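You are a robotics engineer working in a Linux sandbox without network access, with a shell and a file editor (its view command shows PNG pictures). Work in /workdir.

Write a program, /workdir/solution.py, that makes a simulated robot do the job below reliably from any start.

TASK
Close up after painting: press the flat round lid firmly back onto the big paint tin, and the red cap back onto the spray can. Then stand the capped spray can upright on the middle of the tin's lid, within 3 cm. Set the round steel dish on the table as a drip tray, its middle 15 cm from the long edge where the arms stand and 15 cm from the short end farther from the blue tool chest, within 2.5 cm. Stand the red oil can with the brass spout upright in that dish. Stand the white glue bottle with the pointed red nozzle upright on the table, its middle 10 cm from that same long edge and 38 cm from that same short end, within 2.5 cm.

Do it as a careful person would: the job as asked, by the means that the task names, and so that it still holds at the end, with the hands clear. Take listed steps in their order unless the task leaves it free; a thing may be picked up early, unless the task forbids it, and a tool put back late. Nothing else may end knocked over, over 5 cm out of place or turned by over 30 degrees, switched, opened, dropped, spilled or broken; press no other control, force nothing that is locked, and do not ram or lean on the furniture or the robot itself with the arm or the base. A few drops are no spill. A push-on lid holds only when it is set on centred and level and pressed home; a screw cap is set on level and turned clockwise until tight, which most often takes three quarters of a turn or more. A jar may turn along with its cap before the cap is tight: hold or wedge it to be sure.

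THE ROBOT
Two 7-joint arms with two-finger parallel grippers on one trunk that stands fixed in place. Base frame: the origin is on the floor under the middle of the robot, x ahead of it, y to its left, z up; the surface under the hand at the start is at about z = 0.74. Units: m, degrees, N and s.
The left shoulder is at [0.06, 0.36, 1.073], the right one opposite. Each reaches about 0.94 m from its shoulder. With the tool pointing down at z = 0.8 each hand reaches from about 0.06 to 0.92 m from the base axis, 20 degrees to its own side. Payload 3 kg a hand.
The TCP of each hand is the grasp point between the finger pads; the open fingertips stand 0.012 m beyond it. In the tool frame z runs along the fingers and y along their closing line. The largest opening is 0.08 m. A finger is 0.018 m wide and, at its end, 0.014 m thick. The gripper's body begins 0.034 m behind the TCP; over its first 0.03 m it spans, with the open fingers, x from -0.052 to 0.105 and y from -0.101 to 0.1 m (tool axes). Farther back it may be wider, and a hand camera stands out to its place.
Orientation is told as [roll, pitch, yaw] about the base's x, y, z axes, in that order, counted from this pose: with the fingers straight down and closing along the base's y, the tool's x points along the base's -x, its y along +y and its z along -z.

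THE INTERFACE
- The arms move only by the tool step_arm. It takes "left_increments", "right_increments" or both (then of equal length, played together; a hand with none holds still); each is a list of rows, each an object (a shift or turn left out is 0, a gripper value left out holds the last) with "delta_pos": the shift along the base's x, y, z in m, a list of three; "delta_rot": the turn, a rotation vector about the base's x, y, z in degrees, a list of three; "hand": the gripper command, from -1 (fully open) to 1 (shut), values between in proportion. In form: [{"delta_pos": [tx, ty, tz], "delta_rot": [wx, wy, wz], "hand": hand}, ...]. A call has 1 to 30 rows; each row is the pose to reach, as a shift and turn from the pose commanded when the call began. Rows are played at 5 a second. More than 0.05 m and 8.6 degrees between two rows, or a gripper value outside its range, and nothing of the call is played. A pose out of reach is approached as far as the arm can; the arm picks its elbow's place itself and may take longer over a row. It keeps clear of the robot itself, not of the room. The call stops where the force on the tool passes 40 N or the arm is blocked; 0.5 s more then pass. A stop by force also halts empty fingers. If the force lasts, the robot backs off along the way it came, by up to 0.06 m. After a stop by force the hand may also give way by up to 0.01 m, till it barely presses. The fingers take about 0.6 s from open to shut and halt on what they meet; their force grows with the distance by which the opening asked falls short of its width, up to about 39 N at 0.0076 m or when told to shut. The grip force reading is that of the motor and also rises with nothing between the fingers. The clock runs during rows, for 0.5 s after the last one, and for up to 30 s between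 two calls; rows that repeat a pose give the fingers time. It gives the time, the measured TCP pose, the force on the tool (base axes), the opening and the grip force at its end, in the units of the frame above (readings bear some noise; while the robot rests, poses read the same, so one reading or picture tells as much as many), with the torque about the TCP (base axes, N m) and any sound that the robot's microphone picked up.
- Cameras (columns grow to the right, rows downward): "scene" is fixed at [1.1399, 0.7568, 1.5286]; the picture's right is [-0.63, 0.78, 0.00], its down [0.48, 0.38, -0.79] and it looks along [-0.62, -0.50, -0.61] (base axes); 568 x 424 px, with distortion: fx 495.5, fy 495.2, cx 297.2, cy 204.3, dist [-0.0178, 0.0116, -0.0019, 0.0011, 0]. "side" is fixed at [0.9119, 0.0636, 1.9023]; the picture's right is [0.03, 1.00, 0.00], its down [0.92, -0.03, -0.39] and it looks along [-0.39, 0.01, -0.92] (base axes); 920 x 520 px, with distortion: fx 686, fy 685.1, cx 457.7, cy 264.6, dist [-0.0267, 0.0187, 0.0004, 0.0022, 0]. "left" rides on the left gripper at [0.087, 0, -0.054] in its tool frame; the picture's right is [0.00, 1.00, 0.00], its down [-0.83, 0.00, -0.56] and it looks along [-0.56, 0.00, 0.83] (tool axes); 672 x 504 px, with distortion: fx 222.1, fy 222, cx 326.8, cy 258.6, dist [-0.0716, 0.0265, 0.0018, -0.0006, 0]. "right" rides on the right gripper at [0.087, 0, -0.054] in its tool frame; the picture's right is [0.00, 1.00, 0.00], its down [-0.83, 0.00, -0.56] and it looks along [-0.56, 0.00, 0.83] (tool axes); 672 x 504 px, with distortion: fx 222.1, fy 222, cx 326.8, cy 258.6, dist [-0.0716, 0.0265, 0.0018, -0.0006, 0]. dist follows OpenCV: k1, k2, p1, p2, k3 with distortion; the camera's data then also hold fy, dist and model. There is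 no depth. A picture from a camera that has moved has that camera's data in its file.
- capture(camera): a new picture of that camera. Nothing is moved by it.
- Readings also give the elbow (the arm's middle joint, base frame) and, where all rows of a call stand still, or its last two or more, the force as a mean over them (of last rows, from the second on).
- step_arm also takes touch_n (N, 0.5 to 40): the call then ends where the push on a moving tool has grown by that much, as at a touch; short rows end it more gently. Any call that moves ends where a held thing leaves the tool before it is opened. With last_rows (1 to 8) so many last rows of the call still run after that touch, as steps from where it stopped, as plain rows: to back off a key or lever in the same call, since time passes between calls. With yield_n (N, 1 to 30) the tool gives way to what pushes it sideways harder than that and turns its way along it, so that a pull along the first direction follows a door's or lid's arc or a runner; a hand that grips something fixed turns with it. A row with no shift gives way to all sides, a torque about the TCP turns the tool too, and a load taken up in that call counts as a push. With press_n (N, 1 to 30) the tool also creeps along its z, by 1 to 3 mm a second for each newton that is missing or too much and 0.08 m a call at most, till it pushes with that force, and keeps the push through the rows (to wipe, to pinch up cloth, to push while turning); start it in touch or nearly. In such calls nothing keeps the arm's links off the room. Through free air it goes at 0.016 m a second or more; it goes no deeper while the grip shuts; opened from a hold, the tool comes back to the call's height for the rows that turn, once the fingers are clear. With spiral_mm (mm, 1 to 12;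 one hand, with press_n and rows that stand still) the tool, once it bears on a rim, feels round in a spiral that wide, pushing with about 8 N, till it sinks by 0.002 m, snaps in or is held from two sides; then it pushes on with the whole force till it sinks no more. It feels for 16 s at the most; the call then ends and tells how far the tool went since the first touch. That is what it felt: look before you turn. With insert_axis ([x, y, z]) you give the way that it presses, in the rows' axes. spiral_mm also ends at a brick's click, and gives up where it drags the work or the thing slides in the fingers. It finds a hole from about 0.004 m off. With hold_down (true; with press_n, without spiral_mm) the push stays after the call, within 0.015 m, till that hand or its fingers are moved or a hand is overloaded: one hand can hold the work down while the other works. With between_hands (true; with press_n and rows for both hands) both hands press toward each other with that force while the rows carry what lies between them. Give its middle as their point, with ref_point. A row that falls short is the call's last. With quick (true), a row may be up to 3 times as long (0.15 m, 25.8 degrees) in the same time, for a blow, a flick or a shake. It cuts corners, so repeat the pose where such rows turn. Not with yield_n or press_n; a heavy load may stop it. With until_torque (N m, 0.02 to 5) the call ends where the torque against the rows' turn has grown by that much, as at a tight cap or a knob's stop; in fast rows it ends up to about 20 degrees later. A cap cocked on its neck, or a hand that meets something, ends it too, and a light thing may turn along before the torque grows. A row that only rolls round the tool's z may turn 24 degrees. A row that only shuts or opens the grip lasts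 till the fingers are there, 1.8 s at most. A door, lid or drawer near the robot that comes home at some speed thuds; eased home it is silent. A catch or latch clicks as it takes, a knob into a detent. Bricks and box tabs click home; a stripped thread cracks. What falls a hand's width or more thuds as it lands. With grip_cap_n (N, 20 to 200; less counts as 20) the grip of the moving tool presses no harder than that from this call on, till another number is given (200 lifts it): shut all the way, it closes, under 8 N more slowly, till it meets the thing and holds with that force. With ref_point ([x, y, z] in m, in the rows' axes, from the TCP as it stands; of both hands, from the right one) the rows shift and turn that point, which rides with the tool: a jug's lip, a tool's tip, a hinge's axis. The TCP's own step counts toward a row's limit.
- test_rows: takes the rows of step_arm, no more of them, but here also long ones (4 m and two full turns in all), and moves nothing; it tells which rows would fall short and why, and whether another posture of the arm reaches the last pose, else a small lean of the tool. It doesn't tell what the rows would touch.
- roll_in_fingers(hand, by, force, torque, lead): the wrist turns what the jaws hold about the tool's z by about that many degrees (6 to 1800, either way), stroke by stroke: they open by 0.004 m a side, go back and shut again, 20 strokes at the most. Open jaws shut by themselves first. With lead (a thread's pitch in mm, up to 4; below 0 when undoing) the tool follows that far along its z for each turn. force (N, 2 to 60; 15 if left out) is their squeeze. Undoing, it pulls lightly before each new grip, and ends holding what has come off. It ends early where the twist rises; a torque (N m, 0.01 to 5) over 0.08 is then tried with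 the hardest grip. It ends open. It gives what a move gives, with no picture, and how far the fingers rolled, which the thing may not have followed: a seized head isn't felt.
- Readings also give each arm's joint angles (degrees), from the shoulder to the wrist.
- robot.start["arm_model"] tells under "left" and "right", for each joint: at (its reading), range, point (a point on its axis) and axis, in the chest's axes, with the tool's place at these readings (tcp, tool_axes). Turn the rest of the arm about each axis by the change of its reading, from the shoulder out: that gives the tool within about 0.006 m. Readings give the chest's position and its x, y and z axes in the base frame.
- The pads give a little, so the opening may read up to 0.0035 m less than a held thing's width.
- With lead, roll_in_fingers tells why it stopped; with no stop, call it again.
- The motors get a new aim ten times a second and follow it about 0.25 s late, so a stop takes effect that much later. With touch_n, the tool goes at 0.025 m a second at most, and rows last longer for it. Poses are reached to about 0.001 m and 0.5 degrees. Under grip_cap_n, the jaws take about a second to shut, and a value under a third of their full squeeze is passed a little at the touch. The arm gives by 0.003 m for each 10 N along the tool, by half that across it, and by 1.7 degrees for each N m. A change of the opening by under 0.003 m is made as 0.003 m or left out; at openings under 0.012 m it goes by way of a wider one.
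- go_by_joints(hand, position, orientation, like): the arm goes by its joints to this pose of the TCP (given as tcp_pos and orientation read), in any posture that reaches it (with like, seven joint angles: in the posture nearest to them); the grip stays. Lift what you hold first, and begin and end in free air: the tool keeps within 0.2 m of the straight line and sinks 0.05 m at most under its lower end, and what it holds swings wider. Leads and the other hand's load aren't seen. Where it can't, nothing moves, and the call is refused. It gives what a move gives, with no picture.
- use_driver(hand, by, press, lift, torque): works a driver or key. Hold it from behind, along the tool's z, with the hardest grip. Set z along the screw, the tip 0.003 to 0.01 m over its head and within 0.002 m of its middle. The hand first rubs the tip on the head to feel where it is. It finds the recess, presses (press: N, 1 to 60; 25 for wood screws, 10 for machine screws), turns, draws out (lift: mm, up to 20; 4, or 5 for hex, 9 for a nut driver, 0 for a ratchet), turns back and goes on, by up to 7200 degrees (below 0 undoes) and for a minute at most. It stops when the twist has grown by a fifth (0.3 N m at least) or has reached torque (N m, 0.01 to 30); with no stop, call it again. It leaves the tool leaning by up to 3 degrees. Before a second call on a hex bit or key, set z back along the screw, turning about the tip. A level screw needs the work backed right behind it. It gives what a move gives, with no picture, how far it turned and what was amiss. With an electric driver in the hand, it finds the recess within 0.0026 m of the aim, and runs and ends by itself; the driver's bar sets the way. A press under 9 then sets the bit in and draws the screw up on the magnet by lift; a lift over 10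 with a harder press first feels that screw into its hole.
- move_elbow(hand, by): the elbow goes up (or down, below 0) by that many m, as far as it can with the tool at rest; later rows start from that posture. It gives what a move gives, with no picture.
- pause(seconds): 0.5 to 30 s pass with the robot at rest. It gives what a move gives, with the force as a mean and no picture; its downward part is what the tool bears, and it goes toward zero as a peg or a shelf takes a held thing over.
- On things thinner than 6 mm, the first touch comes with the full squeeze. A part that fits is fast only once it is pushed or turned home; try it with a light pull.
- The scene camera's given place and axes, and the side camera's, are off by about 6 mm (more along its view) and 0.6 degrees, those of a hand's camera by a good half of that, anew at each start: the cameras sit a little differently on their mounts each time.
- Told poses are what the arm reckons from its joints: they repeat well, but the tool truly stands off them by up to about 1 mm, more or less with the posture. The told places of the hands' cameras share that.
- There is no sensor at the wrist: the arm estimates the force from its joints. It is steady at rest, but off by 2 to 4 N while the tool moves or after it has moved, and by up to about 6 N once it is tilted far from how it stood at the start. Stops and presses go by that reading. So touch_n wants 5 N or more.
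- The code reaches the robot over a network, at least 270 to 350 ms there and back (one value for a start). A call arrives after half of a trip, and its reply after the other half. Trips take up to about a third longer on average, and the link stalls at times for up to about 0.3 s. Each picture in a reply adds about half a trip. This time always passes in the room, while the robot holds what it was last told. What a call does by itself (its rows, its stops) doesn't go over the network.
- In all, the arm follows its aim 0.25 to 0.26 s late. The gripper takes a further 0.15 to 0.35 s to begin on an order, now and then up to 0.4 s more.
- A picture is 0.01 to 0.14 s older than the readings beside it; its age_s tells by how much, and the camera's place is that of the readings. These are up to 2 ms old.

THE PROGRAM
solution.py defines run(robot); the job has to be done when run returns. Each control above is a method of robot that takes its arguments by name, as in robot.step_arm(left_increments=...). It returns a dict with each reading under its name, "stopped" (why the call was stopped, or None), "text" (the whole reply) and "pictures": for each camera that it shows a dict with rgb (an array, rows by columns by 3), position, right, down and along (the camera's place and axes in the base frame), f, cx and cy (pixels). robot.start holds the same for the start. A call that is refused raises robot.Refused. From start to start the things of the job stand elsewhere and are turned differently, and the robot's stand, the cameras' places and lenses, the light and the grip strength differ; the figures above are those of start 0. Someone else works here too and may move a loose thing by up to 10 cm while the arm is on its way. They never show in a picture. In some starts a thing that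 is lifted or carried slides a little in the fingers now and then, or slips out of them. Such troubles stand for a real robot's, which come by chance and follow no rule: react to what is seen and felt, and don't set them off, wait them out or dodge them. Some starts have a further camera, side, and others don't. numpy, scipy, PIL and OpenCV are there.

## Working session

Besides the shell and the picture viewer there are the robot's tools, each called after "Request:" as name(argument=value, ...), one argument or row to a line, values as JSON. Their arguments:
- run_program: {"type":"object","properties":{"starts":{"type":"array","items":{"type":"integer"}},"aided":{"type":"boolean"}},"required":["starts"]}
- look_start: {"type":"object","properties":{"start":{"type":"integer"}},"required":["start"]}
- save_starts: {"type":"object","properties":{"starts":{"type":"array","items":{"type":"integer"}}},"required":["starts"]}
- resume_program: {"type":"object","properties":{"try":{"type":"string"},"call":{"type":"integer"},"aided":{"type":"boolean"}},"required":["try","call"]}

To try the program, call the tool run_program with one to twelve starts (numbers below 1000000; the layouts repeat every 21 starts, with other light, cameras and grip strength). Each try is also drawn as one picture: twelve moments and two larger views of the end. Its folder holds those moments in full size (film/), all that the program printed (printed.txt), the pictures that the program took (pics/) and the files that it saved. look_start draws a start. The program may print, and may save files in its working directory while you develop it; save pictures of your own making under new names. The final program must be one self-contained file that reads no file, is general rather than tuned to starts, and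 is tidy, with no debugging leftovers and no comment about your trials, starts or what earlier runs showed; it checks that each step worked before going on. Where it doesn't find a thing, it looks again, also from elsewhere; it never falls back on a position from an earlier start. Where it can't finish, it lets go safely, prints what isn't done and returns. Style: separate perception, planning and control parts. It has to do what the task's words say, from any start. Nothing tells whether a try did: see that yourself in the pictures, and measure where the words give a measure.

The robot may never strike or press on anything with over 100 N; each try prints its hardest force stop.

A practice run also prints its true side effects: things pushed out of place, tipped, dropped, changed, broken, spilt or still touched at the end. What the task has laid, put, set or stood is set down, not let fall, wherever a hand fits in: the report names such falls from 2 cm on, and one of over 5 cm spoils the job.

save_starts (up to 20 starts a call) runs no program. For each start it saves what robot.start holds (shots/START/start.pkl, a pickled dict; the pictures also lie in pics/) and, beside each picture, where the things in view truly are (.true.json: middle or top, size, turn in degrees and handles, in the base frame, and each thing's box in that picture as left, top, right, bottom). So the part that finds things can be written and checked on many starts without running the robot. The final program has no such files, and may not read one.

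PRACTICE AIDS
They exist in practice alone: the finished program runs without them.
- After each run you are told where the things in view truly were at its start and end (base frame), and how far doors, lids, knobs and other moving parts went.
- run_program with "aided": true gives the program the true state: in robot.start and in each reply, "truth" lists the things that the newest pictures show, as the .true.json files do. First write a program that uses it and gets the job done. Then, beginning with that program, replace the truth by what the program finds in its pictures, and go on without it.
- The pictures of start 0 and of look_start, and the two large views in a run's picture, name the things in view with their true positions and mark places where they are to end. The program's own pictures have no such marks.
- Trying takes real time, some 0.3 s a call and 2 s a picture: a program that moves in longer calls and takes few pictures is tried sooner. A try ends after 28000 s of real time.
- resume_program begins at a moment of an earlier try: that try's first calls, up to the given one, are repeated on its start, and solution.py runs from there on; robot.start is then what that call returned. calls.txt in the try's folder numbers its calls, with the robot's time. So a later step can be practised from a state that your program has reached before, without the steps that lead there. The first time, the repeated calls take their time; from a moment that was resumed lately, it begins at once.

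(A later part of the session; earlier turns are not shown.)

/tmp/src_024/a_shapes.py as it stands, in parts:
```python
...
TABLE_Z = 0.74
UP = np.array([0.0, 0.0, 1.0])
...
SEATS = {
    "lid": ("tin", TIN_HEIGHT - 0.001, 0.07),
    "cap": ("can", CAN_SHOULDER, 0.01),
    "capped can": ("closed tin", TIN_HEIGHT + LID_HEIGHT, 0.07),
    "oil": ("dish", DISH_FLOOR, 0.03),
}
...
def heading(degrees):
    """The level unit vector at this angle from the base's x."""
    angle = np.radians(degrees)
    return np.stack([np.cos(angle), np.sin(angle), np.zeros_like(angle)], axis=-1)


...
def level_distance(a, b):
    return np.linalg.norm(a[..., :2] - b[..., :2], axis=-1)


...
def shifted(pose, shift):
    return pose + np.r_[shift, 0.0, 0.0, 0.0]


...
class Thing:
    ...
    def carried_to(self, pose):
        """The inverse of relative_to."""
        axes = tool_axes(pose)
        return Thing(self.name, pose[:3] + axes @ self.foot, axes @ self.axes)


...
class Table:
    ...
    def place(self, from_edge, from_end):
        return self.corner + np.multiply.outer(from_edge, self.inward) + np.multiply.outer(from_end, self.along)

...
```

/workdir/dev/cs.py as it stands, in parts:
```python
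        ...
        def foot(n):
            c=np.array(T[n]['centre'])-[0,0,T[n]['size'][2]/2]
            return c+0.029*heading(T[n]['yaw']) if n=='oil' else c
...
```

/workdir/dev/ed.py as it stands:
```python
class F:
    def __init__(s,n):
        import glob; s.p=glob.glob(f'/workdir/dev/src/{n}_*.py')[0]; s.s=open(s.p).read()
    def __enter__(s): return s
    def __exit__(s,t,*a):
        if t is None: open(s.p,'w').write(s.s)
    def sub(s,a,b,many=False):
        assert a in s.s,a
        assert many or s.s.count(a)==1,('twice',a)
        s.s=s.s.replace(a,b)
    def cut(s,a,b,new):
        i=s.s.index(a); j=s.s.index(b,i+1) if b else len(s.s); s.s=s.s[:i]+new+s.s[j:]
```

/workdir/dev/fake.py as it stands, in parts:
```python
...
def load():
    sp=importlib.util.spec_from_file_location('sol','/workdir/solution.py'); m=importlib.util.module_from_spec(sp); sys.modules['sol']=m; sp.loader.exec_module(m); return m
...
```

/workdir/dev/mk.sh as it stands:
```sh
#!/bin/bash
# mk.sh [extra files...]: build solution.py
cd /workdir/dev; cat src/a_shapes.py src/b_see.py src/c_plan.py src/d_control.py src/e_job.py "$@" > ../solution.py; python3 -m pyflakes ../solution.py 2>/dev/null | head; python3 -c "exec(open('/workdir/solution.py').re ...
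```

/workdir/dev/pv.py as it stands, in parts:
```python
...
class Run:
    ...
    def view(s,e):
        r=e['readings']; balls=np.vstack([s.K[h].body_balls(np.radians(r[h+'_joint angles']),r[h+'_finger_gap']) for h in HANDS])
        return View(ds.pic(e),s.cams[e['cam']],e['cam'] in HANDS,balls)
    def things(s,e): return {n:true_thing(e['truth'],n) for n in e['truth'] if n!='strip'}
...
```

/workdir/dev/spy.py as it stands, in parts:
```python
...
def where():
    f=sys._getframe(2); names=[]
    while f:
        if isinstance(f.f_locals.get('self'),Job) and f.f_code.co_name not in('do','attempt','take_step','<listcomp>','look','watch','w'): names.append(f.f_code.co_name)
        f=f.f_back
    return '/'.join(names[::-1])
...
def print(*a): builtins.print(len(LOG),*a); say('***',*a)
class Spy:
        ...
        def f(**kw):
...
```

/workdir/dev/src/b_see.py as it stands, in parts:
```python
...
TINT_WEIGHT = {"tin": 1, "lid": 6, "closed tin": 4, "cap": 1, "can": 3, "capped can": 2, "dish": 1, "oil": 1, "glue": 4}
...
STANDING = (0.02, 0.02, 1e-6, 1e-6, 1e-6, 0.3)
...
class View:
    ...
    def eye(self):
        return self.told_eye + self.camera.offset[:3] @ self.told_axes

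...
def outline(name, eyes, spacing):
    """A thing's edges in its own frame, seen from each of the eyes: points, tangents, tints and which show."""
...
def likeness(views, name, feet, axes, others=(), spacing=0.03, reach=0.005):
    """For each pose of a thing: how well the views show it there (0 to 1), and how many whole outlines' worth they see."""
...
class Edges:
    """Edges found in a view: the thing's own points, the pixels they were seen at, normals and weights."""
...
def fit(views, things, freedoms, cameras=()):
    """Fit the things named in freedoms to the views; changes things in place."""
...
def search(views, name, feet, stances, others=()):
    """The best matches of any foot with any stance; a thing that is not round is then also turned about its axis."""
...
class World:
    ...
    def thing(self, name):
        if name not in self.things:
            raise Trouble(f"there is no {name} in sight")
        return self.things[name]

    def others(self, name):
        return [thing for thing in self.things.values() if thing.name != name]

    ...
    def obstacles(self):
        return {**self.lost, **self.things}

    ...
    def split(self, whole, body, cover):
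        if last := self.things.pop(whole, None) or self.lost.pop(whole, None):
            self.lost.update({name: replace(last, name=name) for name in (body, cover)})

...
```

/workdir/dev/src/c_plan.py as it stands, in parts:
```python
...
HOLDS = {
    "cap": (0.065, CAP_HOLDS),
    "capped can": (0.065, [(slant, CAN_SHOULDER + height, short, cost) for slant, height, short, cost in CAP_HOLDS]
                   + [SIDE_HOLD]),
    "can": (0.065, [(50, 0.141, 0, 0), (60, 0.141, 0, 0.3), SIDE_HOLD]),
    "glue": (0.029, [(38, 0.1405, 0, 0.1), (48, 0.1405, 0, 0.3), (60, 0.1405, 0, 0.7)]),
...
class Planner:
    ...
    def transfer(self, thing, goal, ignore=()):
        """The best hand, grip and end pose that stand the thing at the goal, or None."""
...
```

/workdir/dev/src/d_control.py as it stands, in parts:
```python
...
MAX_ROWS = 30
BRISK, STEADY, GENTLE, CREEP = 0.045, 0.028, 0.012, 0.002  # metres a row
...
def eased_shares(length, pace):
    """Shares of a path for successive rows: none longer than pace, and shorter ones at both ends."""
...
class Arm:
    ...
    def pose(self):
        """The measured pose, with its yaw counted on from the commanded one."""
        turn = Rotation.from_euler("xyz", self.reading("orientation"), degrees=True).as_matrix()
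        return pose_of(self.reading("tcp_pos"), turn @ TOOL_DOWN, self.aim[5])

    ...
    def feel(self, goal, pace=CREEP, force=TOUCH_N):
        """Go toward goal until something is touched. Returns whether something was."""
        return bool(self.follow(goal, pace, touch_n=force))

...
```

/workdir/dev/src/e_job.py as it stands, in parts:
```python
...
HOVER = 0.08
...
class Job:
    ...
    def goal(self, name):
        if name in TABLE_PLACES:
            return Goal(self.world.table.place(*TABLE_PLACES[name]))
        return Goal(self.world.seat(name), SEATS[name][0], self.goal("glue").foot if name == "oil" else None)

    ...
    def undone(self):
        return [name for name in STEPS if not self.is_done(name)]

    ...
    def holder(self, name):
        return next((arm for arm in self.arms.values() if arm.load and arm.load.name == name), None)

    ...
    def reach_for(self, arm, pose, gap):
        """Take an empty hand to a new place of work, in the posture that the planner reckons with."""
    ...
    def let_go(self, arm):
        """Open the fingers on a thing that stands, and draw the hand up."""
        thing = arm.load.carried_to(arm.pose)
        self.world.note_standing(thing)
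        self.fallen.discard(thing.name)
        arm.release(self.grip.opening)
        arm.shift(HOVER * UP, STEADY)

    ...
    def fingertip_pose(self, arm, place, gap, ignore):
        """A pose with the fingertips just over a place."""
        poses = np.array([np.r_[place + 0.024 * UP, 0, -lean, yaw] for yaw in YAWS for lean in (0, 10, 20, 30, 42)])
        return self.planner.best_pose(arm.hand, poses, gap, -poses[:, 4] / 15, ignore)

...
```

Request:
run_program(
  starts=[34,38,19,21,23,30,31,36],
  aided=true,
)

```text
start 34: the program ran to its end; ended at 351 s after 163 calls; force stops 0; side effects: none; picture: runs/026_start34/film.png
truly, at the start (base frame, m): paint tin middle [0.699, 0.396, 0.818], turned -96.0 degrees; spray can middle [0.596, 0.14, 0.829], turned 63.0 degrees; lid middle [0.49, 0.34, 0.742], turned -90.0 degrees; steel parts dish middle [0.612, -0.306, 0.761], turned 5.0 degrees; table front strip top [0.51, 0.17, 0.74], turned -90.0 degrees; oil can middle [0.468, -0.047, 0.833], turned 39.0 degrees; parts dish top [0.612, -0.306, 0.754], turned 5.0 degrees; glue bottle middle [0.8, 0.226, 0.827], turned -66.0 degrees; lid middle [0.5, 0.18, 0.766], turned -90.0 degrees; red test probe middle [0.741, -0.138, 0.773], turned 155.0 degrees; wall switch toggle middle [0.723, -0.114, 0.756], turned to -26.0 degrees (shut -26.0, open 26.0); wall switch middle [0.737, -0.121, 0.756], turned -98.0 degrees
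truly, at the end (base frame, m): paint tin middle [0.699, 0.396, 0.818], turned -96.0 degrees; spray can middle [0.701, 0.395, 0.99], turned 78.0 degrees; lid middle [0.699, 0.396, 0.899], turned -115.0 degrees; steel parts dish middle [0.532, -0.256, 0.761], turned 0.0 degrees; table front strip top [0.51, 0.17, 0.74], turned -90.0 degrees; oil can middle [0.504, -0.268, 0.847], turned 24.0 degrees; parts dish top [0.532, -0.256, 0.754], turned 0.0 degrees; glue bottle middle [0.482, -0.026, 0.827], turned 174.0 degrees
truly, parts that move: wall switch toggle turns from -26 (shut) to 26 (open) degrees: -26 at the start, -26 to -26 on the way, -26 at the end; multimeter dial turns from -60 (shut) to 60 (open) degrees: -60 at the start, -60 to -60 on the way, -60 at the end

start 38: the program ran to its end; ended at 370 s after 183 calls; force stops 0; side effects: none; picture: runs/026_start38/film.png
truly, at the start (base frame, m): paint tin middle [0.876, 0.362, 0.818], turned -99.0 degrees; spray can middle [0.697, 0.149, 0.829], turned 128.0 degrees; lid middle [0.59, 0.34, 0.742], turned -90.0 degrees; steel parts dish middle [0.569, -0.297, 0.761], turned -161.0 degrees; table front strip top [0.61, 0.17, 0.74], turned -90.0 degrees; oil can middle [0.676, -0.041, 0.833], turned -12.0 degrees; parts dish top [0.569, -0.297, 0.754], turned -161.0 degrees; glue bottle middle [0.814, 0.116, 0.827], turned 81.0 degrees; red test probe middle [0.841, -0.138, 0.773], turned 155.0 degrees; wall switch middle [0.837, -0.121, 0.756], turned -98.0 degrees
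truly, at the end (base frame, m): paint tin middle [0.876, 0.362, 0.818], turned -99.0 degrees; spray can middle [0.877, 0.361, 0.99], turned 129.0 degrees; lid middle [0.876, 0.362, 0.899], turned -122.0 degrees; steel parts dish middle [0.631, -0.256, 0.761], turned -154.0 degrees; table front strip top [0.61, 0.17, 0.74], turned -90.0 degrees; oil can middle [0.603, -0.259, 0.847], turned 2.0 degrees; parts dish top [0.631, -0.256, 0.754], turned -154.0 degrees; glue bottle middle [0.582, -0.027, 0.827], turned 81.0 degrees
truly, parts that move: wall switch toggle turns from -26 (shut) to 26 (open) degrees: -26 at the start, -26 to -26 on the way, -26 at the end; multimeter dial turns from -60 (shut) to 60 (open) degrees: -60 at the start, -60 to -60 on the way, -60 at the end; chrome tape hook slides from 0 (shut) to 950 (open) mm: -0 at the start, -0 to -0 on the way, -0 at the end
118 Trouble: the dish left the right hand

start 19: the program ran to its end; ended at 386 s after 178 calls; force stops 0; side effects: none; picture: runs/026_start19/film.png
truly, at the start (base frame, m): paint tin middle [0.897, 0.345, 0.818], turned 30.0 degrees; spray can middle [0.555, -0.077, 0.829], turned -58.0 degrees; lid middle [0.59, 0.34, 0.742], turned -90.0 degrees; steel parts dish middle [0.623, -0.331, 0.761], turned 1.0 degrees; table front strip top [0.61, 0.17, 0.74], turned -90.0 degrees; oil can middle [0.717, 0.005, 0.833], turned 99.0 degrees; parts dish top [0.623, -0.331, 0.754], turned 1.0 degrees; glue bottle middle [0.826, 0.145, 0.827], turned -81.0 degrees; lid middle [0.6, 0.18, 0.766], turned -90.0 degrees
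truly, at the end (base frame, m): paint tin middle [0.897, 0.345, 0.818], turned 30.0 degrees; spray can middle [0.898, 0.346, 0.988], turned -42.0 degrees; lid middle [0.895, 0.346, 0.897], turned -114.0 degrees; steel parts dish middle [0.632, -0.258, 0.761], turned 0.0 degrees; table front strip top [0.61, 0.17, 0.74], turned -90.0 degrees; oil can middle [0.605, -0.27, 0.847], turned 25.0 degrees; parts dish top [0.632, -0.258, 0.754], turned 0.0 degrees; glue bottle middle [0.583, -0.026, 0.827], turned -81.0 degrees
truly, parts that move: wall switch toggle turns from -26 (shut) to 26 (open) degrees: -26 at the start, -26 to -26 on the way, -26 at the end; multimeter dial turns from -60 (shut) to 60 (open) degrees: -60 at the start, -60 to -60 on the way, -60 at the end

start 21: the program ran to its end; ended at 352 s after 165 calls; force stops 0; side effects: none; picture: runs/026_start21/film.png
truly, at the start (base frame, m): paint tin middle [0.678, 0.395, 0.818], turned -28.0 degrees; spray can middle [0.437, -0.067, 0.829], turned 138.0 degrees; lid middle [0.49, 0.34, 0.742], turned -90.0 degrees; steel parts dish middle [0.587, -0.3, 0.761], turned -78.0 degrees; table front strip top [0.51, 0.17, 0.74], turned -90.0 degrees; oil can middle [0.584, -0.021, 0.833], turned -123.0 degrees; parts dish top [0.587, -0.3, 0.754], turned -78.0 degrees; glue bottle middle [0.699, 0.244, 0.827], turned -103.0 degrees; red test probe middle [0.741, -0.138, 0.773], turned 155.0 degrees; red test lead middle [0.77, -0.137, 0.765]; wall switch middle [0.737, -0.121, 0.756], turned -98.0 degrees; red lead plug middle [0.756, -0.172, 0.744], turned 146.0 degrees; black test lead middle [0.764, -0.133, 0.747]; spare lead with a bare end middle [0.806, -0.119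, 0.767]; lid middle [0.5, 0.18, 0.766], turned -90.0 degrees; black lead plug middle [0.82, -0.111, 0.744], turned 80.0 degrees
truly, at the end (base frame, m): paint tin middle [0.678, 0.395, 0.818], turned -28.0 degrees; spray can middle [0.677, 0.394, 0.99], turned 138.0 degrees; lid middle [0.678, 0.395, 0.899], turned -117.0 degrees; steel parts dish middle [0.531, -0.259, 0.761], turned -77.0 degrees; table front strip top [0.51, 0.17, 0.74], turned -90.0 degrees; oil can middle [0.556, -0.247, 0.847], turned -153.0 degrees; parts dish top [0.531, -0.259, 0.754], turned -77.0 degrees; glue bottle middle [0.481, -0.028, 0.827], turned -88.0 degrees; lid middle [0.677, 0.394, 1.074], turned -90.0 degrees
truly, parts that move: multimeter dial turns from -60 (shut) to 60 (open) degrees: -60 at the start, -60 to -60 on the way, -60 at the end; wall switch toggle turns from -26 (shut) to 26 (open) degrees: -26 at the start, -26 to -26 on the way, -26 at the end; chrome tape hook slides from 0 (shut) to 950 (open) mm: -0 at the start, -0 to -0 on the way, -0 at the end

start 23: the program ran to its end; ended at 350 s after 165 calls; force stops 0; side effects: none; picture: runs/026_start23/film.png
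truly, at the start (base frame, m): paint tin middle [0.775, 0.408, 0.818], turned 99.0 degrees; spray can middle [0.591, 0.098, 0.829], turned -162.0 degrees; lid middle [0.54, 0.39, 0.742], turned -90.0 degrees; steel parts dish middle [0.61, -0.262, 0.761], turned 86.0 degrees; table front strip top [0.56, 0.22, 0.74], turned -90.0 degrees; oil can middle [0.513, -0.005, 0.833], turned -176.0 degrees; parts dish top [0.61, -0.262, 0.754], turned 86.0 degrees; glue bottle middle [0.788, 0.267, 0.827], turned 94.0 degrees; lid middle [0.55, 0.23, 0.766], turned -90.0 degrees
truly, at the end (base frame, m): paint tin middle [0.775, 0.408, 0.818], turned 99.0 degrees; spray can middle [0.778, 0.408, 0.99], turned -117.0 degrees; lid middle [0.775, 0.408, 0.899], turned -116.0 degrees; steel parts dish middle [0.583, -0.207, 0.761], turned 83.0 degrees; table front strip top [0.56, 0.22, 0.74], turned -90.0 degrees; oil can middle [0.612, -0.206, 0.847], turned -176.0 degrees; parts dish top [0.583, -0.207, 0.754], turned 83.0 degrees; glue bottle middle [0.534, 0.024, 0.827], turned -41.0 degrees
truly, parts that move: wall switch toggle turns from -26 (shut) to 26 (open) degrees: -26 at the start, -26 to -26 on the way, -26 at the end; multimeter dial turns from -60 (shut) to 60 (open) degrees: -60 at the start, -60 to -60 on the way, -60 at the end; chrome tape hook slides from 0 (shut) to 950 (open) mm: -0 at the start, -0 to -0 on the way, -0 at the end

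start 30: the program ran to its end; ended at 359 s after 168 calls; force stops 0; side effects: none; picture: runs/026_start30/film.png
truly, at the start (base frame, m): paint tin middle [0.871, 0.317, 0.818], turned -130.0 degrees; spray can middle [0.464, -0.045, 0.829], turned 106.0 degrees; lid middle [0.54, 0.34, 0.742], turned -90.0 degrees; steel parts dish middle [0.638, -0.332, 0.761], turned -53.0 degrees; table front strip top [0.56, 0.17, 0.74], turned -90.0 degrees; oil can middle [0.574, 0.08, 0.833], turned 8.0 degrees; parts dish top [0.638, -0.332, 0.754], turned -53.0 degrees; glue bottle middle [0.757, 0.143, 0.827], turned -146.0 degrees; red test probe middle [0.791, -0.138, 0.773], turned 155.0 degrees; wall switch middle [0.787, -0.121, 0.756], turned -98.0 degrees; red test lead middle [0.82, -0.137, 0.765]; red lead plug middle [0.806, -0.172, 0.744], turned 146.0 degrees; black test lead middle [0.814, -0.133, 0.747]; spare lead with a bare end middle [0.856, -0.119, 0.767]; black lead plug middle [0.87, -0.111, 0.744], turned 80.0 degrees; spare lead plug middle [0.906, -0.163, 0.748], turned 59.0 degrees
truly, at the end (base frame, m): paint tin middle [0.871, 0.317, 0.818], turned -130.0 degrees; spray can middle [0.873, 0.318, 0.99], turned 106.0 degrees; lid middle [0.871, 0.317, 0.899], turned -124.0 degrees; steel parts dish middle [0.582, -0.257, 0.761], turned -52.0 degrees; table front strip top [0.56, 0.17, 0.74], turned -90.0 degrees; oil can middle [0.553, -0.261, 0.847], turned 8.0 degrees; parts dish top [0.582, -0.257, 0.754], turned -52.0 degrees; glue bottle middle [0.532, -0.027, 0.827], turned -146.0 degrees
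truly, parts that move: wall switch toggle turns from -26 (shut) to 26 (open) degrees: -26 at the start, -26 to -26 on the way, -26 at the end; multimeter dial turns from -60 (shut) to 60 (open) degrees: -60 at the start, -60 to -60 on the way, -60 at the end; chrome tape hook slides from 0 (shut) to 950 (open) mm: -0 at the start, -0 to -0 on the way, -0 at the end

start 31: the program ran to its end; ended at 360 s after 173 calls; force stops 1, the hardest at 40 N; side effects: none; picture: runs/026_start31/film.png
truly, at the start (base frame, m): paint tin middle [0.781, 0.405, 0.818], turned 110.0 degrees; spray can middle [0.632, 0.156, 0.829], turned -96.0 degrees; lid middle [0.54, 0.39, 0.742], turned -90.0 degrees; steel parts dish middle [0.654, -0.252, 0.761], turned 1.0 degrees; table front strip top [0.56, 0.22, 0.74], turned -90.0 degrees; oil can middle [0.539, -0.015, 0.833], turned 35.0 degrees; parts dish top [0.654, -0.252, 0.754], turned 1.0 degrees; glue bottle middle [0.769, 0.216, 0.827], turned 78.0 degrees; lid middle [0.55, 0.23, 0.766], turned -90.0 degrees; red test probe middle [0.791, -0.088, 0.773], turned 155.0 degrees; wall switch middle [0.787, -0.071, 0.756], turned -98.0 degrees; red test lead middle [0.82, -0.087, 0.765]
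truly, at the end (base frame, m): paint tin middle [0.781, 0.405, 0.818], turned 110.0 degrees; spray can middle [0.783, 0.405, 0.99], turned -97.0 degrees; lid middle [0.781, 0.405, 0.899], turned -116.0 degrees; steel parts dish middle [0.582, -0.207, 0.761], turned 0.0 degrees; table front strip top [0.56, 0.22, 0.74], turned -90.0 degrees; oil can middle [0.554, -0.217, 0.847], turned 21.0 degrees; parts dish top [0.582, -0.207, 0.754], turned 0.0 degrees; glue bottle middle [0.533, 0.027, 0.827], turned -12.0 degrees
truly, parts that move: wall switch toggle turns from -26 (shut) to 26 (open) degrees: -26 at the start, -26 to -26 on the way, -26 at the end; multimeter dial turns from -60 (shut) to 60 (open) degrees: -60 at the start, -60 to -60 on the way, -60 at the end; chrome tape hook slides from 0 (shut) to 950 (open) mm: -0 at the start, -0 to -0 on the way, -0 at the end

start 36: the program ran to its end; ended at 365 s after 169 calls; force stops 0; side effects: none; picture: runs/026_start36/film.png
truly, at the start (base frame, m): paint tin middle [0.721, 0.314, 0.818], turned -20.0 degrees; spray can middle [0.368, -0.151, 0.829], turned -84.0 degrees; lid middle [0.39, 0.29, 0.742], turned -90.0 degrees; steel parts dish middle [0.527, -0.392, 0.761], turned -176.0 degrees; table front strip top [0.41, 0.12, 0.74], turned -90.0 degrees; oil can middle [0.498, -0.086, 0.833], turned 74.0 degrees; parts dish top [0.527, -0.392, 0.754], turned -176.0 degrees; glue bottle middle [0.619, 0.138, 0.827], turned 115.0 degrees; red test probe middle [0.641, -0.187, 0.773], turned 155.0 degrees; 3 mm hex key middle [0.717, 0.041, 0.757], turned -74.0 degrees; 2.5 mm hex key middle [0.717, 0.035, 0.757], turned -74.0 degrees; lid middle [0.4, 0.13, 0.766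], turned -90.0 degrees; 2.2 mm hex key middle [0.717, 0.031, 0.757], turned -74.0 degrees; 6 mm hex key middle [0.728, 0.05, 0.752], turned -74.0 degrees; red test lead middle [0.67, -0.186, 0.765]; 2 mm hex key middle [0.717, 0.028, 0.757], turned -74.0 degrees
truly, at the end (base frame, m): paint tin middle [0.721, 0.314, 0.818], turned -20.0 degrees; spray can middle [0.722, 0.314, 0.99], turned -54.0 degrees; lid middle [0.721, 0.314, 0.899], turned -125.0 degrees; steel parts dish middle [0.431, -0.305, 0.761], turned -176.0 degrees; table front strip top [0.41, 0.12, 0.74], turned -90.0 degrees; oil can middle [0.423, -0.334, 0.847], turned 74.0 degrees; parts dish top [0.431, -0.305, 0.754], turned -176.0 degrees; glue bottle middle [0.383, -0.073, 0.827], turned -170.0 degrees
truly, parts that move: wall switch toggle turns from -26 (shut) to 26 (open) degrees: -26 at the start, -26 to -26 on the way, -26 at the end; multimeter dial turns from -60 (shut) to 60 (open) degrees: -60 at the start, -60 to -60 on the way, -60 at the end; large diagonal pliers handle turns from 0 (shut) to 32 (open) degrees: 0 at the start, 0 to 0 on the way, 0 at the end; chrome tape hook slides from 0 (shut) to 950 (open) mm: -0 at the start, -0 to -0 on the way, -0 at the end; chrome tape lock slides from 0 (shut) to 5 (open) mm: 0 at the start, 0 to 0 on the way, 0 at the end
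```

```bash
cd /workdir/dev; grep -h "inspect SIGHT" /workdir/runs/026*/say.txt | cut -d' ' -f5-; echo; grep -h "bring/pick [a-z]" /workdir/runs/026*/say.txt | grep -v "go_by\|False" | python3 -c "
import sys,re,numpy as np,collections
D=collections.defaultdict(list); k=collections.Counter()
for l in sys.stdin:
    m=re.search(r'pick ([a-z ]+) True \[([^\]]*)\].* d \[(.*)\]',l)
    n=m.group(1); k[n]+=1
    D[n,k[n]%2].append((max(map(float,m.group(2).split(','))),np.linalg.norm(np.array(m.group(3).split(),float))))
for key,v in sorted(D.items()): v=np.array(v); print(key,len(v),v[:,0].min(),v[:,1].max().round(1))
"; grep -h "SIGHT" /workdir/runs/026*/say.txt | python3 -c "
import sys,re,collections
D=collections.defaultdict(list)
for l in sys.stdin:
    tag=l.split()[2]; d=eval(l.split('SIGHT')[1])
    for n,v in d.items(): D[tag,n].append(v[1])
for k,v in sorted(D.items()): print(k,len(v),min(v))
"; grep -h "False" /workdir/runs/026*/say.txt | grep -v "dish False" | cut -c1-120 | head -20
```

```text
{'oil': (1.24, 1.24), 'glue': (1.17, 2.04), 'dish': (1.12, 1.63), 'closed tin': (1.37, 1.48), 'capped can': (1.51, 1.24)}
{'oil': (1.44, 1.49), 'glue': (1.26, 2.3), 'dish': (1.1, 2.01), 'closed tin': (1.38, 1.29), 'capped can': (1.37, 1.4)}
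{'oil': (1.51, 1.55), 'glue': (1.47, 2.86), 'dish': (1.04, 1.71), 'closed tin': (1.56, 1.49), 'capped can': (1.52, 1.36)}
{'oil': (1.38, 1.59), 'glue': (1.24, 2.3), 'dish': (1.03, 1.89), 'closed tin': (1.6, 1.48), 'capped can': (1.48, 1.24)}
{'oil': (1.38, 1.32), 'glue': (1.37, 2.41), 'dish': (0.9, 1.72), 'closed tin': (1.9, 1.48), 'capped can': (1.52, 1.28)}
{'oil': (1.41, 1.57), 'glue': (1.4, 1.97), 'dish': (0.85, 1.09), 'closed tin': (1.37, 0.57), 'capped can': (0.61, 0.39)}
{'oil': (1.29, 2.26), 'glue': (1.66, 3.0), 'dish': (1.35, 2.03), 'closed tin': (1.68, 1.15), 'capped can': (1.51, 1.15)}
{'oil': (1.35, 1.35), 'glue': (1.14, 1.48), 'closed tin': (1.42, 1.48), 'capped can': (1.41, 1.27), 'dish': (0.9, 1.6)}

('cap', 0) 8 1.51 0.8
('cap', 1) 8 1.53 1.8
('capped can', 0) 8 1.5 0.4
('capped can', 1) 8 1.44 2.2
('dish', 0) 9 1.48 1.1
('dish', 1) 9 1.56 1.3
('glue', 0) 8 1.74 2.0
('glue', 1) 8 1.68 2.3
('oil', 0) 8 1.43 2.6
('oil', 1) 9 1.55 0.7
('bring', 'closed tin') 8 1.02
('bring', 'dish') 8 0.8
('bring/pick', 'capped can') 16 1.62
('bring/pick', 'dish') 18 1.13
('bring/pick', 'glue') 16 0.95
('bring/pick', 'oil') 17 1.24
('cap_can/bring', 'can') 8 1.68
('cap_can/bring/pick', 'cap') 16 1.05
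('close_tin/drag_lid', 'lid') 26 1.02
('close_tin/press_lid/seat_lid', 'lid') 17 1.52
('inspect', 'capped can') 8 0.39
('inspect', 'closed tin') 8 0.57
('inspect', 'dish') 8 1.09
('inspect', 'glue') 8 1.48
('inspect', 'oil') 8 1.24
('leave', 'capped can') 8 1.78
('leave', 'dish') 8 1.44
('leave', 'glue') 8 1.32
('leave', 'oil') 8 0.93
[49 120.6] close_tin/press_lid/seat_lid oil False [0.98, 0.95, 0.1, -0.15] [ 0.4856 -0.0064  0.74  ] tilt 0 d [0. 0. 0.]
[57 136.4] close_tin/press_lid/seat_lid oil False [0.93, 1.01, -0.34, -0.11] [ 0.4856 -0.0064  0.74  ] tilt 0 d [0. 0. 0
[25 74.1] close_tin/drag_lid oil False [0.79, 0.86, 0.86, 0.72] [ 0.49   -0.0303  0.74  ] tilt 0 d [0. 0. 0.]
[31 84.9] close_tin/drag_lid oil False [0.43, 0.4, 0.21, 0.0] [ 0.49   -0.0303  0.74  ] tilt 0 d [0. 0. 0.]
[40 105.1] close_tin/carry_lid can False [0.81, 0.83, 0.14, 0.83] [0.5963 0.1399 0.74  ] tilt 0 d [0. 0. 0.]
[40 105.1] close_tin/carry_lid oil False [0.1, 0.05, 0.23, 0.01] [ 0.49   -0.0303  0.74  ] tilt 0 d [0. 0. 0.]
[72 167.8] cap_can/bring/pick can False [0.93, 0.92, 0.71, 0.44] [0.5963 0.1399 0.74  ] tilt 0 d [0. 0. 0.]
[163 349.3] inspect capped can False [0.57, 0.6, 0.54, 0.33] [0.7019 0.3948 0.9005] tilt 0 d [0. 0. 0.]
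[165 338.7] bring/pick oil False [0.94, 1.08, 0.09, 0.11] [ 0.6319 -0.2576  0.754 ] tilt 0 d [0. 0. 0.]
```

```bash
cd /workdir/dev; for f in src/*.py; do awk -v f=$f 'length>120 {print f":"NR": "$0}' $f; done; python3 -m pyflakes --version; python3 -m pycodestyle --version; ./mk.sh; python3 - <<'E'
import ast,re,collections
s=open('/workdir/solution.py').read(); t=ast.parse(s)
names=[n.name for n in ast.walk(t) if isinstance(n,(ast.FunctionDef,ast.ClassDef))]+[x.id for n in t.body if isinstance(n,ast.Assign) for x in ast.walk(n.targets[0]) if isinstance(x,ast.Name)]
print([n for n in names if len(re.findall(r'\b'+n+r'\b',s))<2])
E
```

```text
src/b_see.py:24:     "glue": [(0.64, [(33.3, 2.5, "white"), (33.5, 13, "label"), (33.7, 84, "white"), (34, 95, "white"), (17.5, 125, "?"), (14, 130, "")]),
src/b_see.py:194:                     seen = seen & (level_distance(points, share * (points - eyes)) < rim_radius + 0.001 + (share[..., 0] == 0))
src/b_see.py:234:     """For each pose of a thing: how well the views show it there (0 to 1), and how many whole outlines' worth they see."""
src/b_see.py:264:     points, tangents, tints, seen = (part[0] for part in outline(thing.name, ((view.eye - thing.foot) @ thing.axes)[None], 0.004))
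src/b_see.py:287:     return Edges(view, thing.name, points, pixels + normals * (best + fine - middle)[:, None] / 2, normals / doubt[:, None],
src/b_see.py:482:         fit(views, self.things, dict.fromkeys(self.things, STANDING), list(dict.fromkeys(view.camera for view in views)))
src/b_see.py:513:         score, sight = likeness(views, thing.name, thing.foot[None], thing.axes[None], self.others(thing.name), 0.008, 0.004)
src/b_see.py:559:         """Measure how a thing has swung and slid in the fingers of the tool at this pose. Returns whether it was seen."""
src/c_plan.py:293:             if other.name in (*HOLDS, "dish", "oil") and other.name != goal.support and self.transfer(thing, goal, (other.name,)):
src/c_plan.py:396:                 via = [] if turn_off is None else [table.place(0.05 if turn_off < 1 else from_edge, from_end + turn_off * slide)]
src/c_plan.py:434:                               for back in (0.05, 0.12) for short in (0, 0.1, 0.2, 0.35) for height in (0.28, 0.35, 0.43)])
src/d_control.py:108:                      if len(eased_shares(length / count, pace)) <= MAX_ROWS and min(sweep, length / count / 0.0058) < 170)
src/d_control.py:168:             rows = [{"delta_pos": (share * step).tolist()} for share in (*eased_shares(np.linalg.norm(step), CREEP), 1.0)]
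src/e_job.py:79:         if name not in things.keys() - self.fallen or (name in SEATS and SEATS[name][0] not in things) or self.holder(name):
src/e_job.py:343:                 if arm.load and arm.feel(shifted(arm.aim, (TABLE_Z - 0.02 - arm.load.carried_to(arm.aim).foot[2]) * UP), 0.005):
src/e_job.py:384:         self.reach_for(arm, shifted(self.fingertip_pose(arm, self.world.thing("lid").foot, gap, ignore), HOVER * UP), gap)
1909 ../solution.py
[]
python3.13: No module named pyflakes
python3.13: No module named pycodestyle
```

```bash
cd /workdir/dev; python3 - <<'E'
from ed import F
with F('b') as f:
    f.sub('''(34, 95, "white"), (17.5, 125, "?"), (14, 130, "")]),''','''(34, 95, "white"),
                     (17.5, 125, "?"), (14, 130, "")]),''')
    f.sub('''                    seen = seen & (level_distance(points, share * (points - eyes)) < rim_radius + 0.001 + (share[..., 0] == 0))
''','''                    through_mouth = level_distance(points, share * (points - eyes)) < rim_radius + 0.001
                    seen = seen & (through_mouth | (share[..., 0] == 0))
''')
    f.sub('''"""For each pose of a thing: how well the views show it there (0 to 1), and how many whole outlines' worth they see."""''','''"""For each pose of a thing: how well the views show it there (0 to 1), and how many outlines' worth they see."""''')
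    f.sub('''    points, tangents, tints, seen = (part[0] for part in outline(thing.name, ((view.eye - thing.foot) @ thing.axes)[None], 0.004))
''','''    eye = (view.eye - thing.foot) @ thing.axes
    points, tangents, tints, seen = (part[0] for part in outline(thing.name, eye[None], 0.004))
''')
    f.sub('''    return Edges(view, thing.name, points, pixels + normals * (best + fine - middle)[:, None] / 2, normals / doubt[:, None],
                 weights * np.where(tints >= 0, TINT_WEIGHT[thing.name], 1))
''','''    return Edges(view, thing.name, points, pixels + normals * (best + fine - middle)[:, None] / 2,
                 normals / doubt[:, None], weights * np.where(tints >= 0, TINT_WEIGHT[thing.name], 1))
''')
    f.sub('''        fit(views, self.things, dict.fromkeys(self.things, STANDING), list(dict.fromkeys(view.camera for view in views)))
''','''        cameras = list(dict.fromkeys(view.camera for view in views))
        fit(views, self.things, dict.fromkeys(self.things, STANDING), cameras)
''')
    f.sub('''        score, sight = likeness(views, thing.name, thing.foot[None], thing.axes[None], self.others(thing.name), 0.008, 0.004)
''','''        score, sight = likeness(views, thing.name, thing.foot[None], thing.axes[None], self.others(thing.name),
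                                spacing=0.008, reach=0.004)
''')
    f.sub('''"""Measure how a thing has swung and slid in the fingers of the tool at this pose. Returns whether it was seen."""''','''"""Measure how a thing has swung and slid in the tool at this pose. Returns whether it was seen."""''')
with F('c') as f:
    f.sub('''            if other.name in (*HOLDS, "dish", "oil") and other.name != goal.support and self.transfer(thing, goal, (other.name,)):
''','''            movable = other.name in (*HOLDS, "dish", "oil") and other.name != goal.support
            if movable and self.transfer(thing, goal, (other.name,)):
''')
    f.sub('''            for turn_off in (None, 0.5, 0.0, 1.0):
                via = [] if turn_off is None else [table.place(0.05 if turn_off < 1 else from_edge, from_end + turn_off * slide)]
''','''            bends = ((0.05, from_end + slide / 2), (0.05, from_end), (from_edge, from_end + slide))
            for via in [[]] + [[table.place(*bend)] for bend in bends]:
''')
    f.sub('''            poses = np.array([np.r_[place - back * heading(yaw) - short * heading(facing) + height * UP, 0, 0, yaw]
                              for back in (0.05, 0.12) for short in (0, 0.1, 0.2, 0.35) for height in (0.28, 0.35, 0.43)])
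''','''            stand_offs = itertools.product((0.05, 0.12), (0, 0.1, 0.2, 0.35), (0.28, 0.35, 0.43))
            poses = np.array([np.r_[place - back * heading(yaw) - short * heading(facing) + height * UP, 0, 0, yaw]
                              for back, short, height in stand_offs])
''')
    f.sub('''np.linalg.norm(steps[:, 3:], axis=1) * 0.0058)''','''np.linalg.norm(steps[:, 3:], axis=1) * SWEEP)''')
    f.sub('''YAWS = np.arange''','''SWEEP = 0.0058  # metres of path that a degree of turn counts for
YAWS = np.arange''')
with F('d') as f:
    f.sub('''        sweep = np.abs(np.diff(path[:, 3:], axis=0)).sum()
        calls = next(count for count in itertools.count(1)
                     if len(eased_shares(length / count, pace)) <= MAX_ROWS and min(sweep, length / count / 0.0058) < 170)
''','''        turn = np.abs(np.diff(path[:, 3:], axis=0)).sum()
        calls = 1
        while len(eased_shares(length / calls, pace)) > MAX_ROWS or min(turn, length / calls / SWEEP) >= 170:
            calls += 1
''')
    f.sub('''            rows = [{"delta_pos": (share * step).tolist()} for share in (*eased_shares(np.linalg.norm(step), CREEP), 1.0)]
''','''            shares = np.r_[eased_shares(np.linalg.norm(step), CREEP), 1.0]
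            rows = [{"delta_pos": (share * step).tolist()} for share in shares]
''')
with F('e') as f:
    f.sub('''        if name not in things.keys() - self.fallen or (name in SEATS and SEATS[name][0] not in things) or self.holder(name):
''','''        if not needed_for(name) <= things.keys() or name in self.fallen or self.holder(name):
''')
    f.sub('''        known = self.world.obstacles.keys() - self.abandoned
        return [name for name in self.undone() if name in known and (name not in SEATS or SEATS[name][0] in known)]
''','''        return [name for name in self.undone() if not needed_for(name) & self.abandoned]
''')
    f.sub('''class Job:''','''def needed_for(name):
    """The things that a step works on: the one it moves, and the one that it goes on."""
    return {name, SEATS[name][0]} if name in SEATS else {name}


class Job:''')
    f.sub('''            with contextlib.suppress(Trouble):
                if arm.load and arm.feel(shifted(arm.aim, (TABLE_Z - 0.02 - arm.load.carried_to(arm.aim).foot[2]) * UP), 0.005):
                    self.let_go(arm)
''','''            if arm.load:
                height = arm.load.carried_to(arm.aim).foot[2] - TABLE_Z
                with contextlib.suppress(Trouble):
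                    if arm.feel(shifted(arm.aim, -(height + 0.02) * UP), 0.005):
                        self.let_go(arm)
''')
    f.sub('''        self.reach_for(arm, shifted(self.fingertip_pose(arm, self.world.thing("lid").foot, gap, ignore), HOVER * UP), gap)
''','''        pose = self.fingertip_pose(arm, self.world.thing("lid").foot, gap, ignore)
        self.reach_for(arm, shifted(pose, HOVER * UP), gap)
''')
E
for f in src/*.py; do awk -v f=$f 'length>120 {print f":"NR": "$0}' $f; done; ./mk.sh spy.py; ls /workdir/runs/026_start36/ /workdir/runs/016_start44
```

```text
1995 ../solution.py
/workdir/runs/016_start44:
calls.txt
film
film.png
log.pkl
pics
printed.txt
say.txt
solution.py

/workdir/runs/026_start36/:
calls.txt
film
film.png
log.pkl
pics
printed.txt
say.txt
solution.py
```

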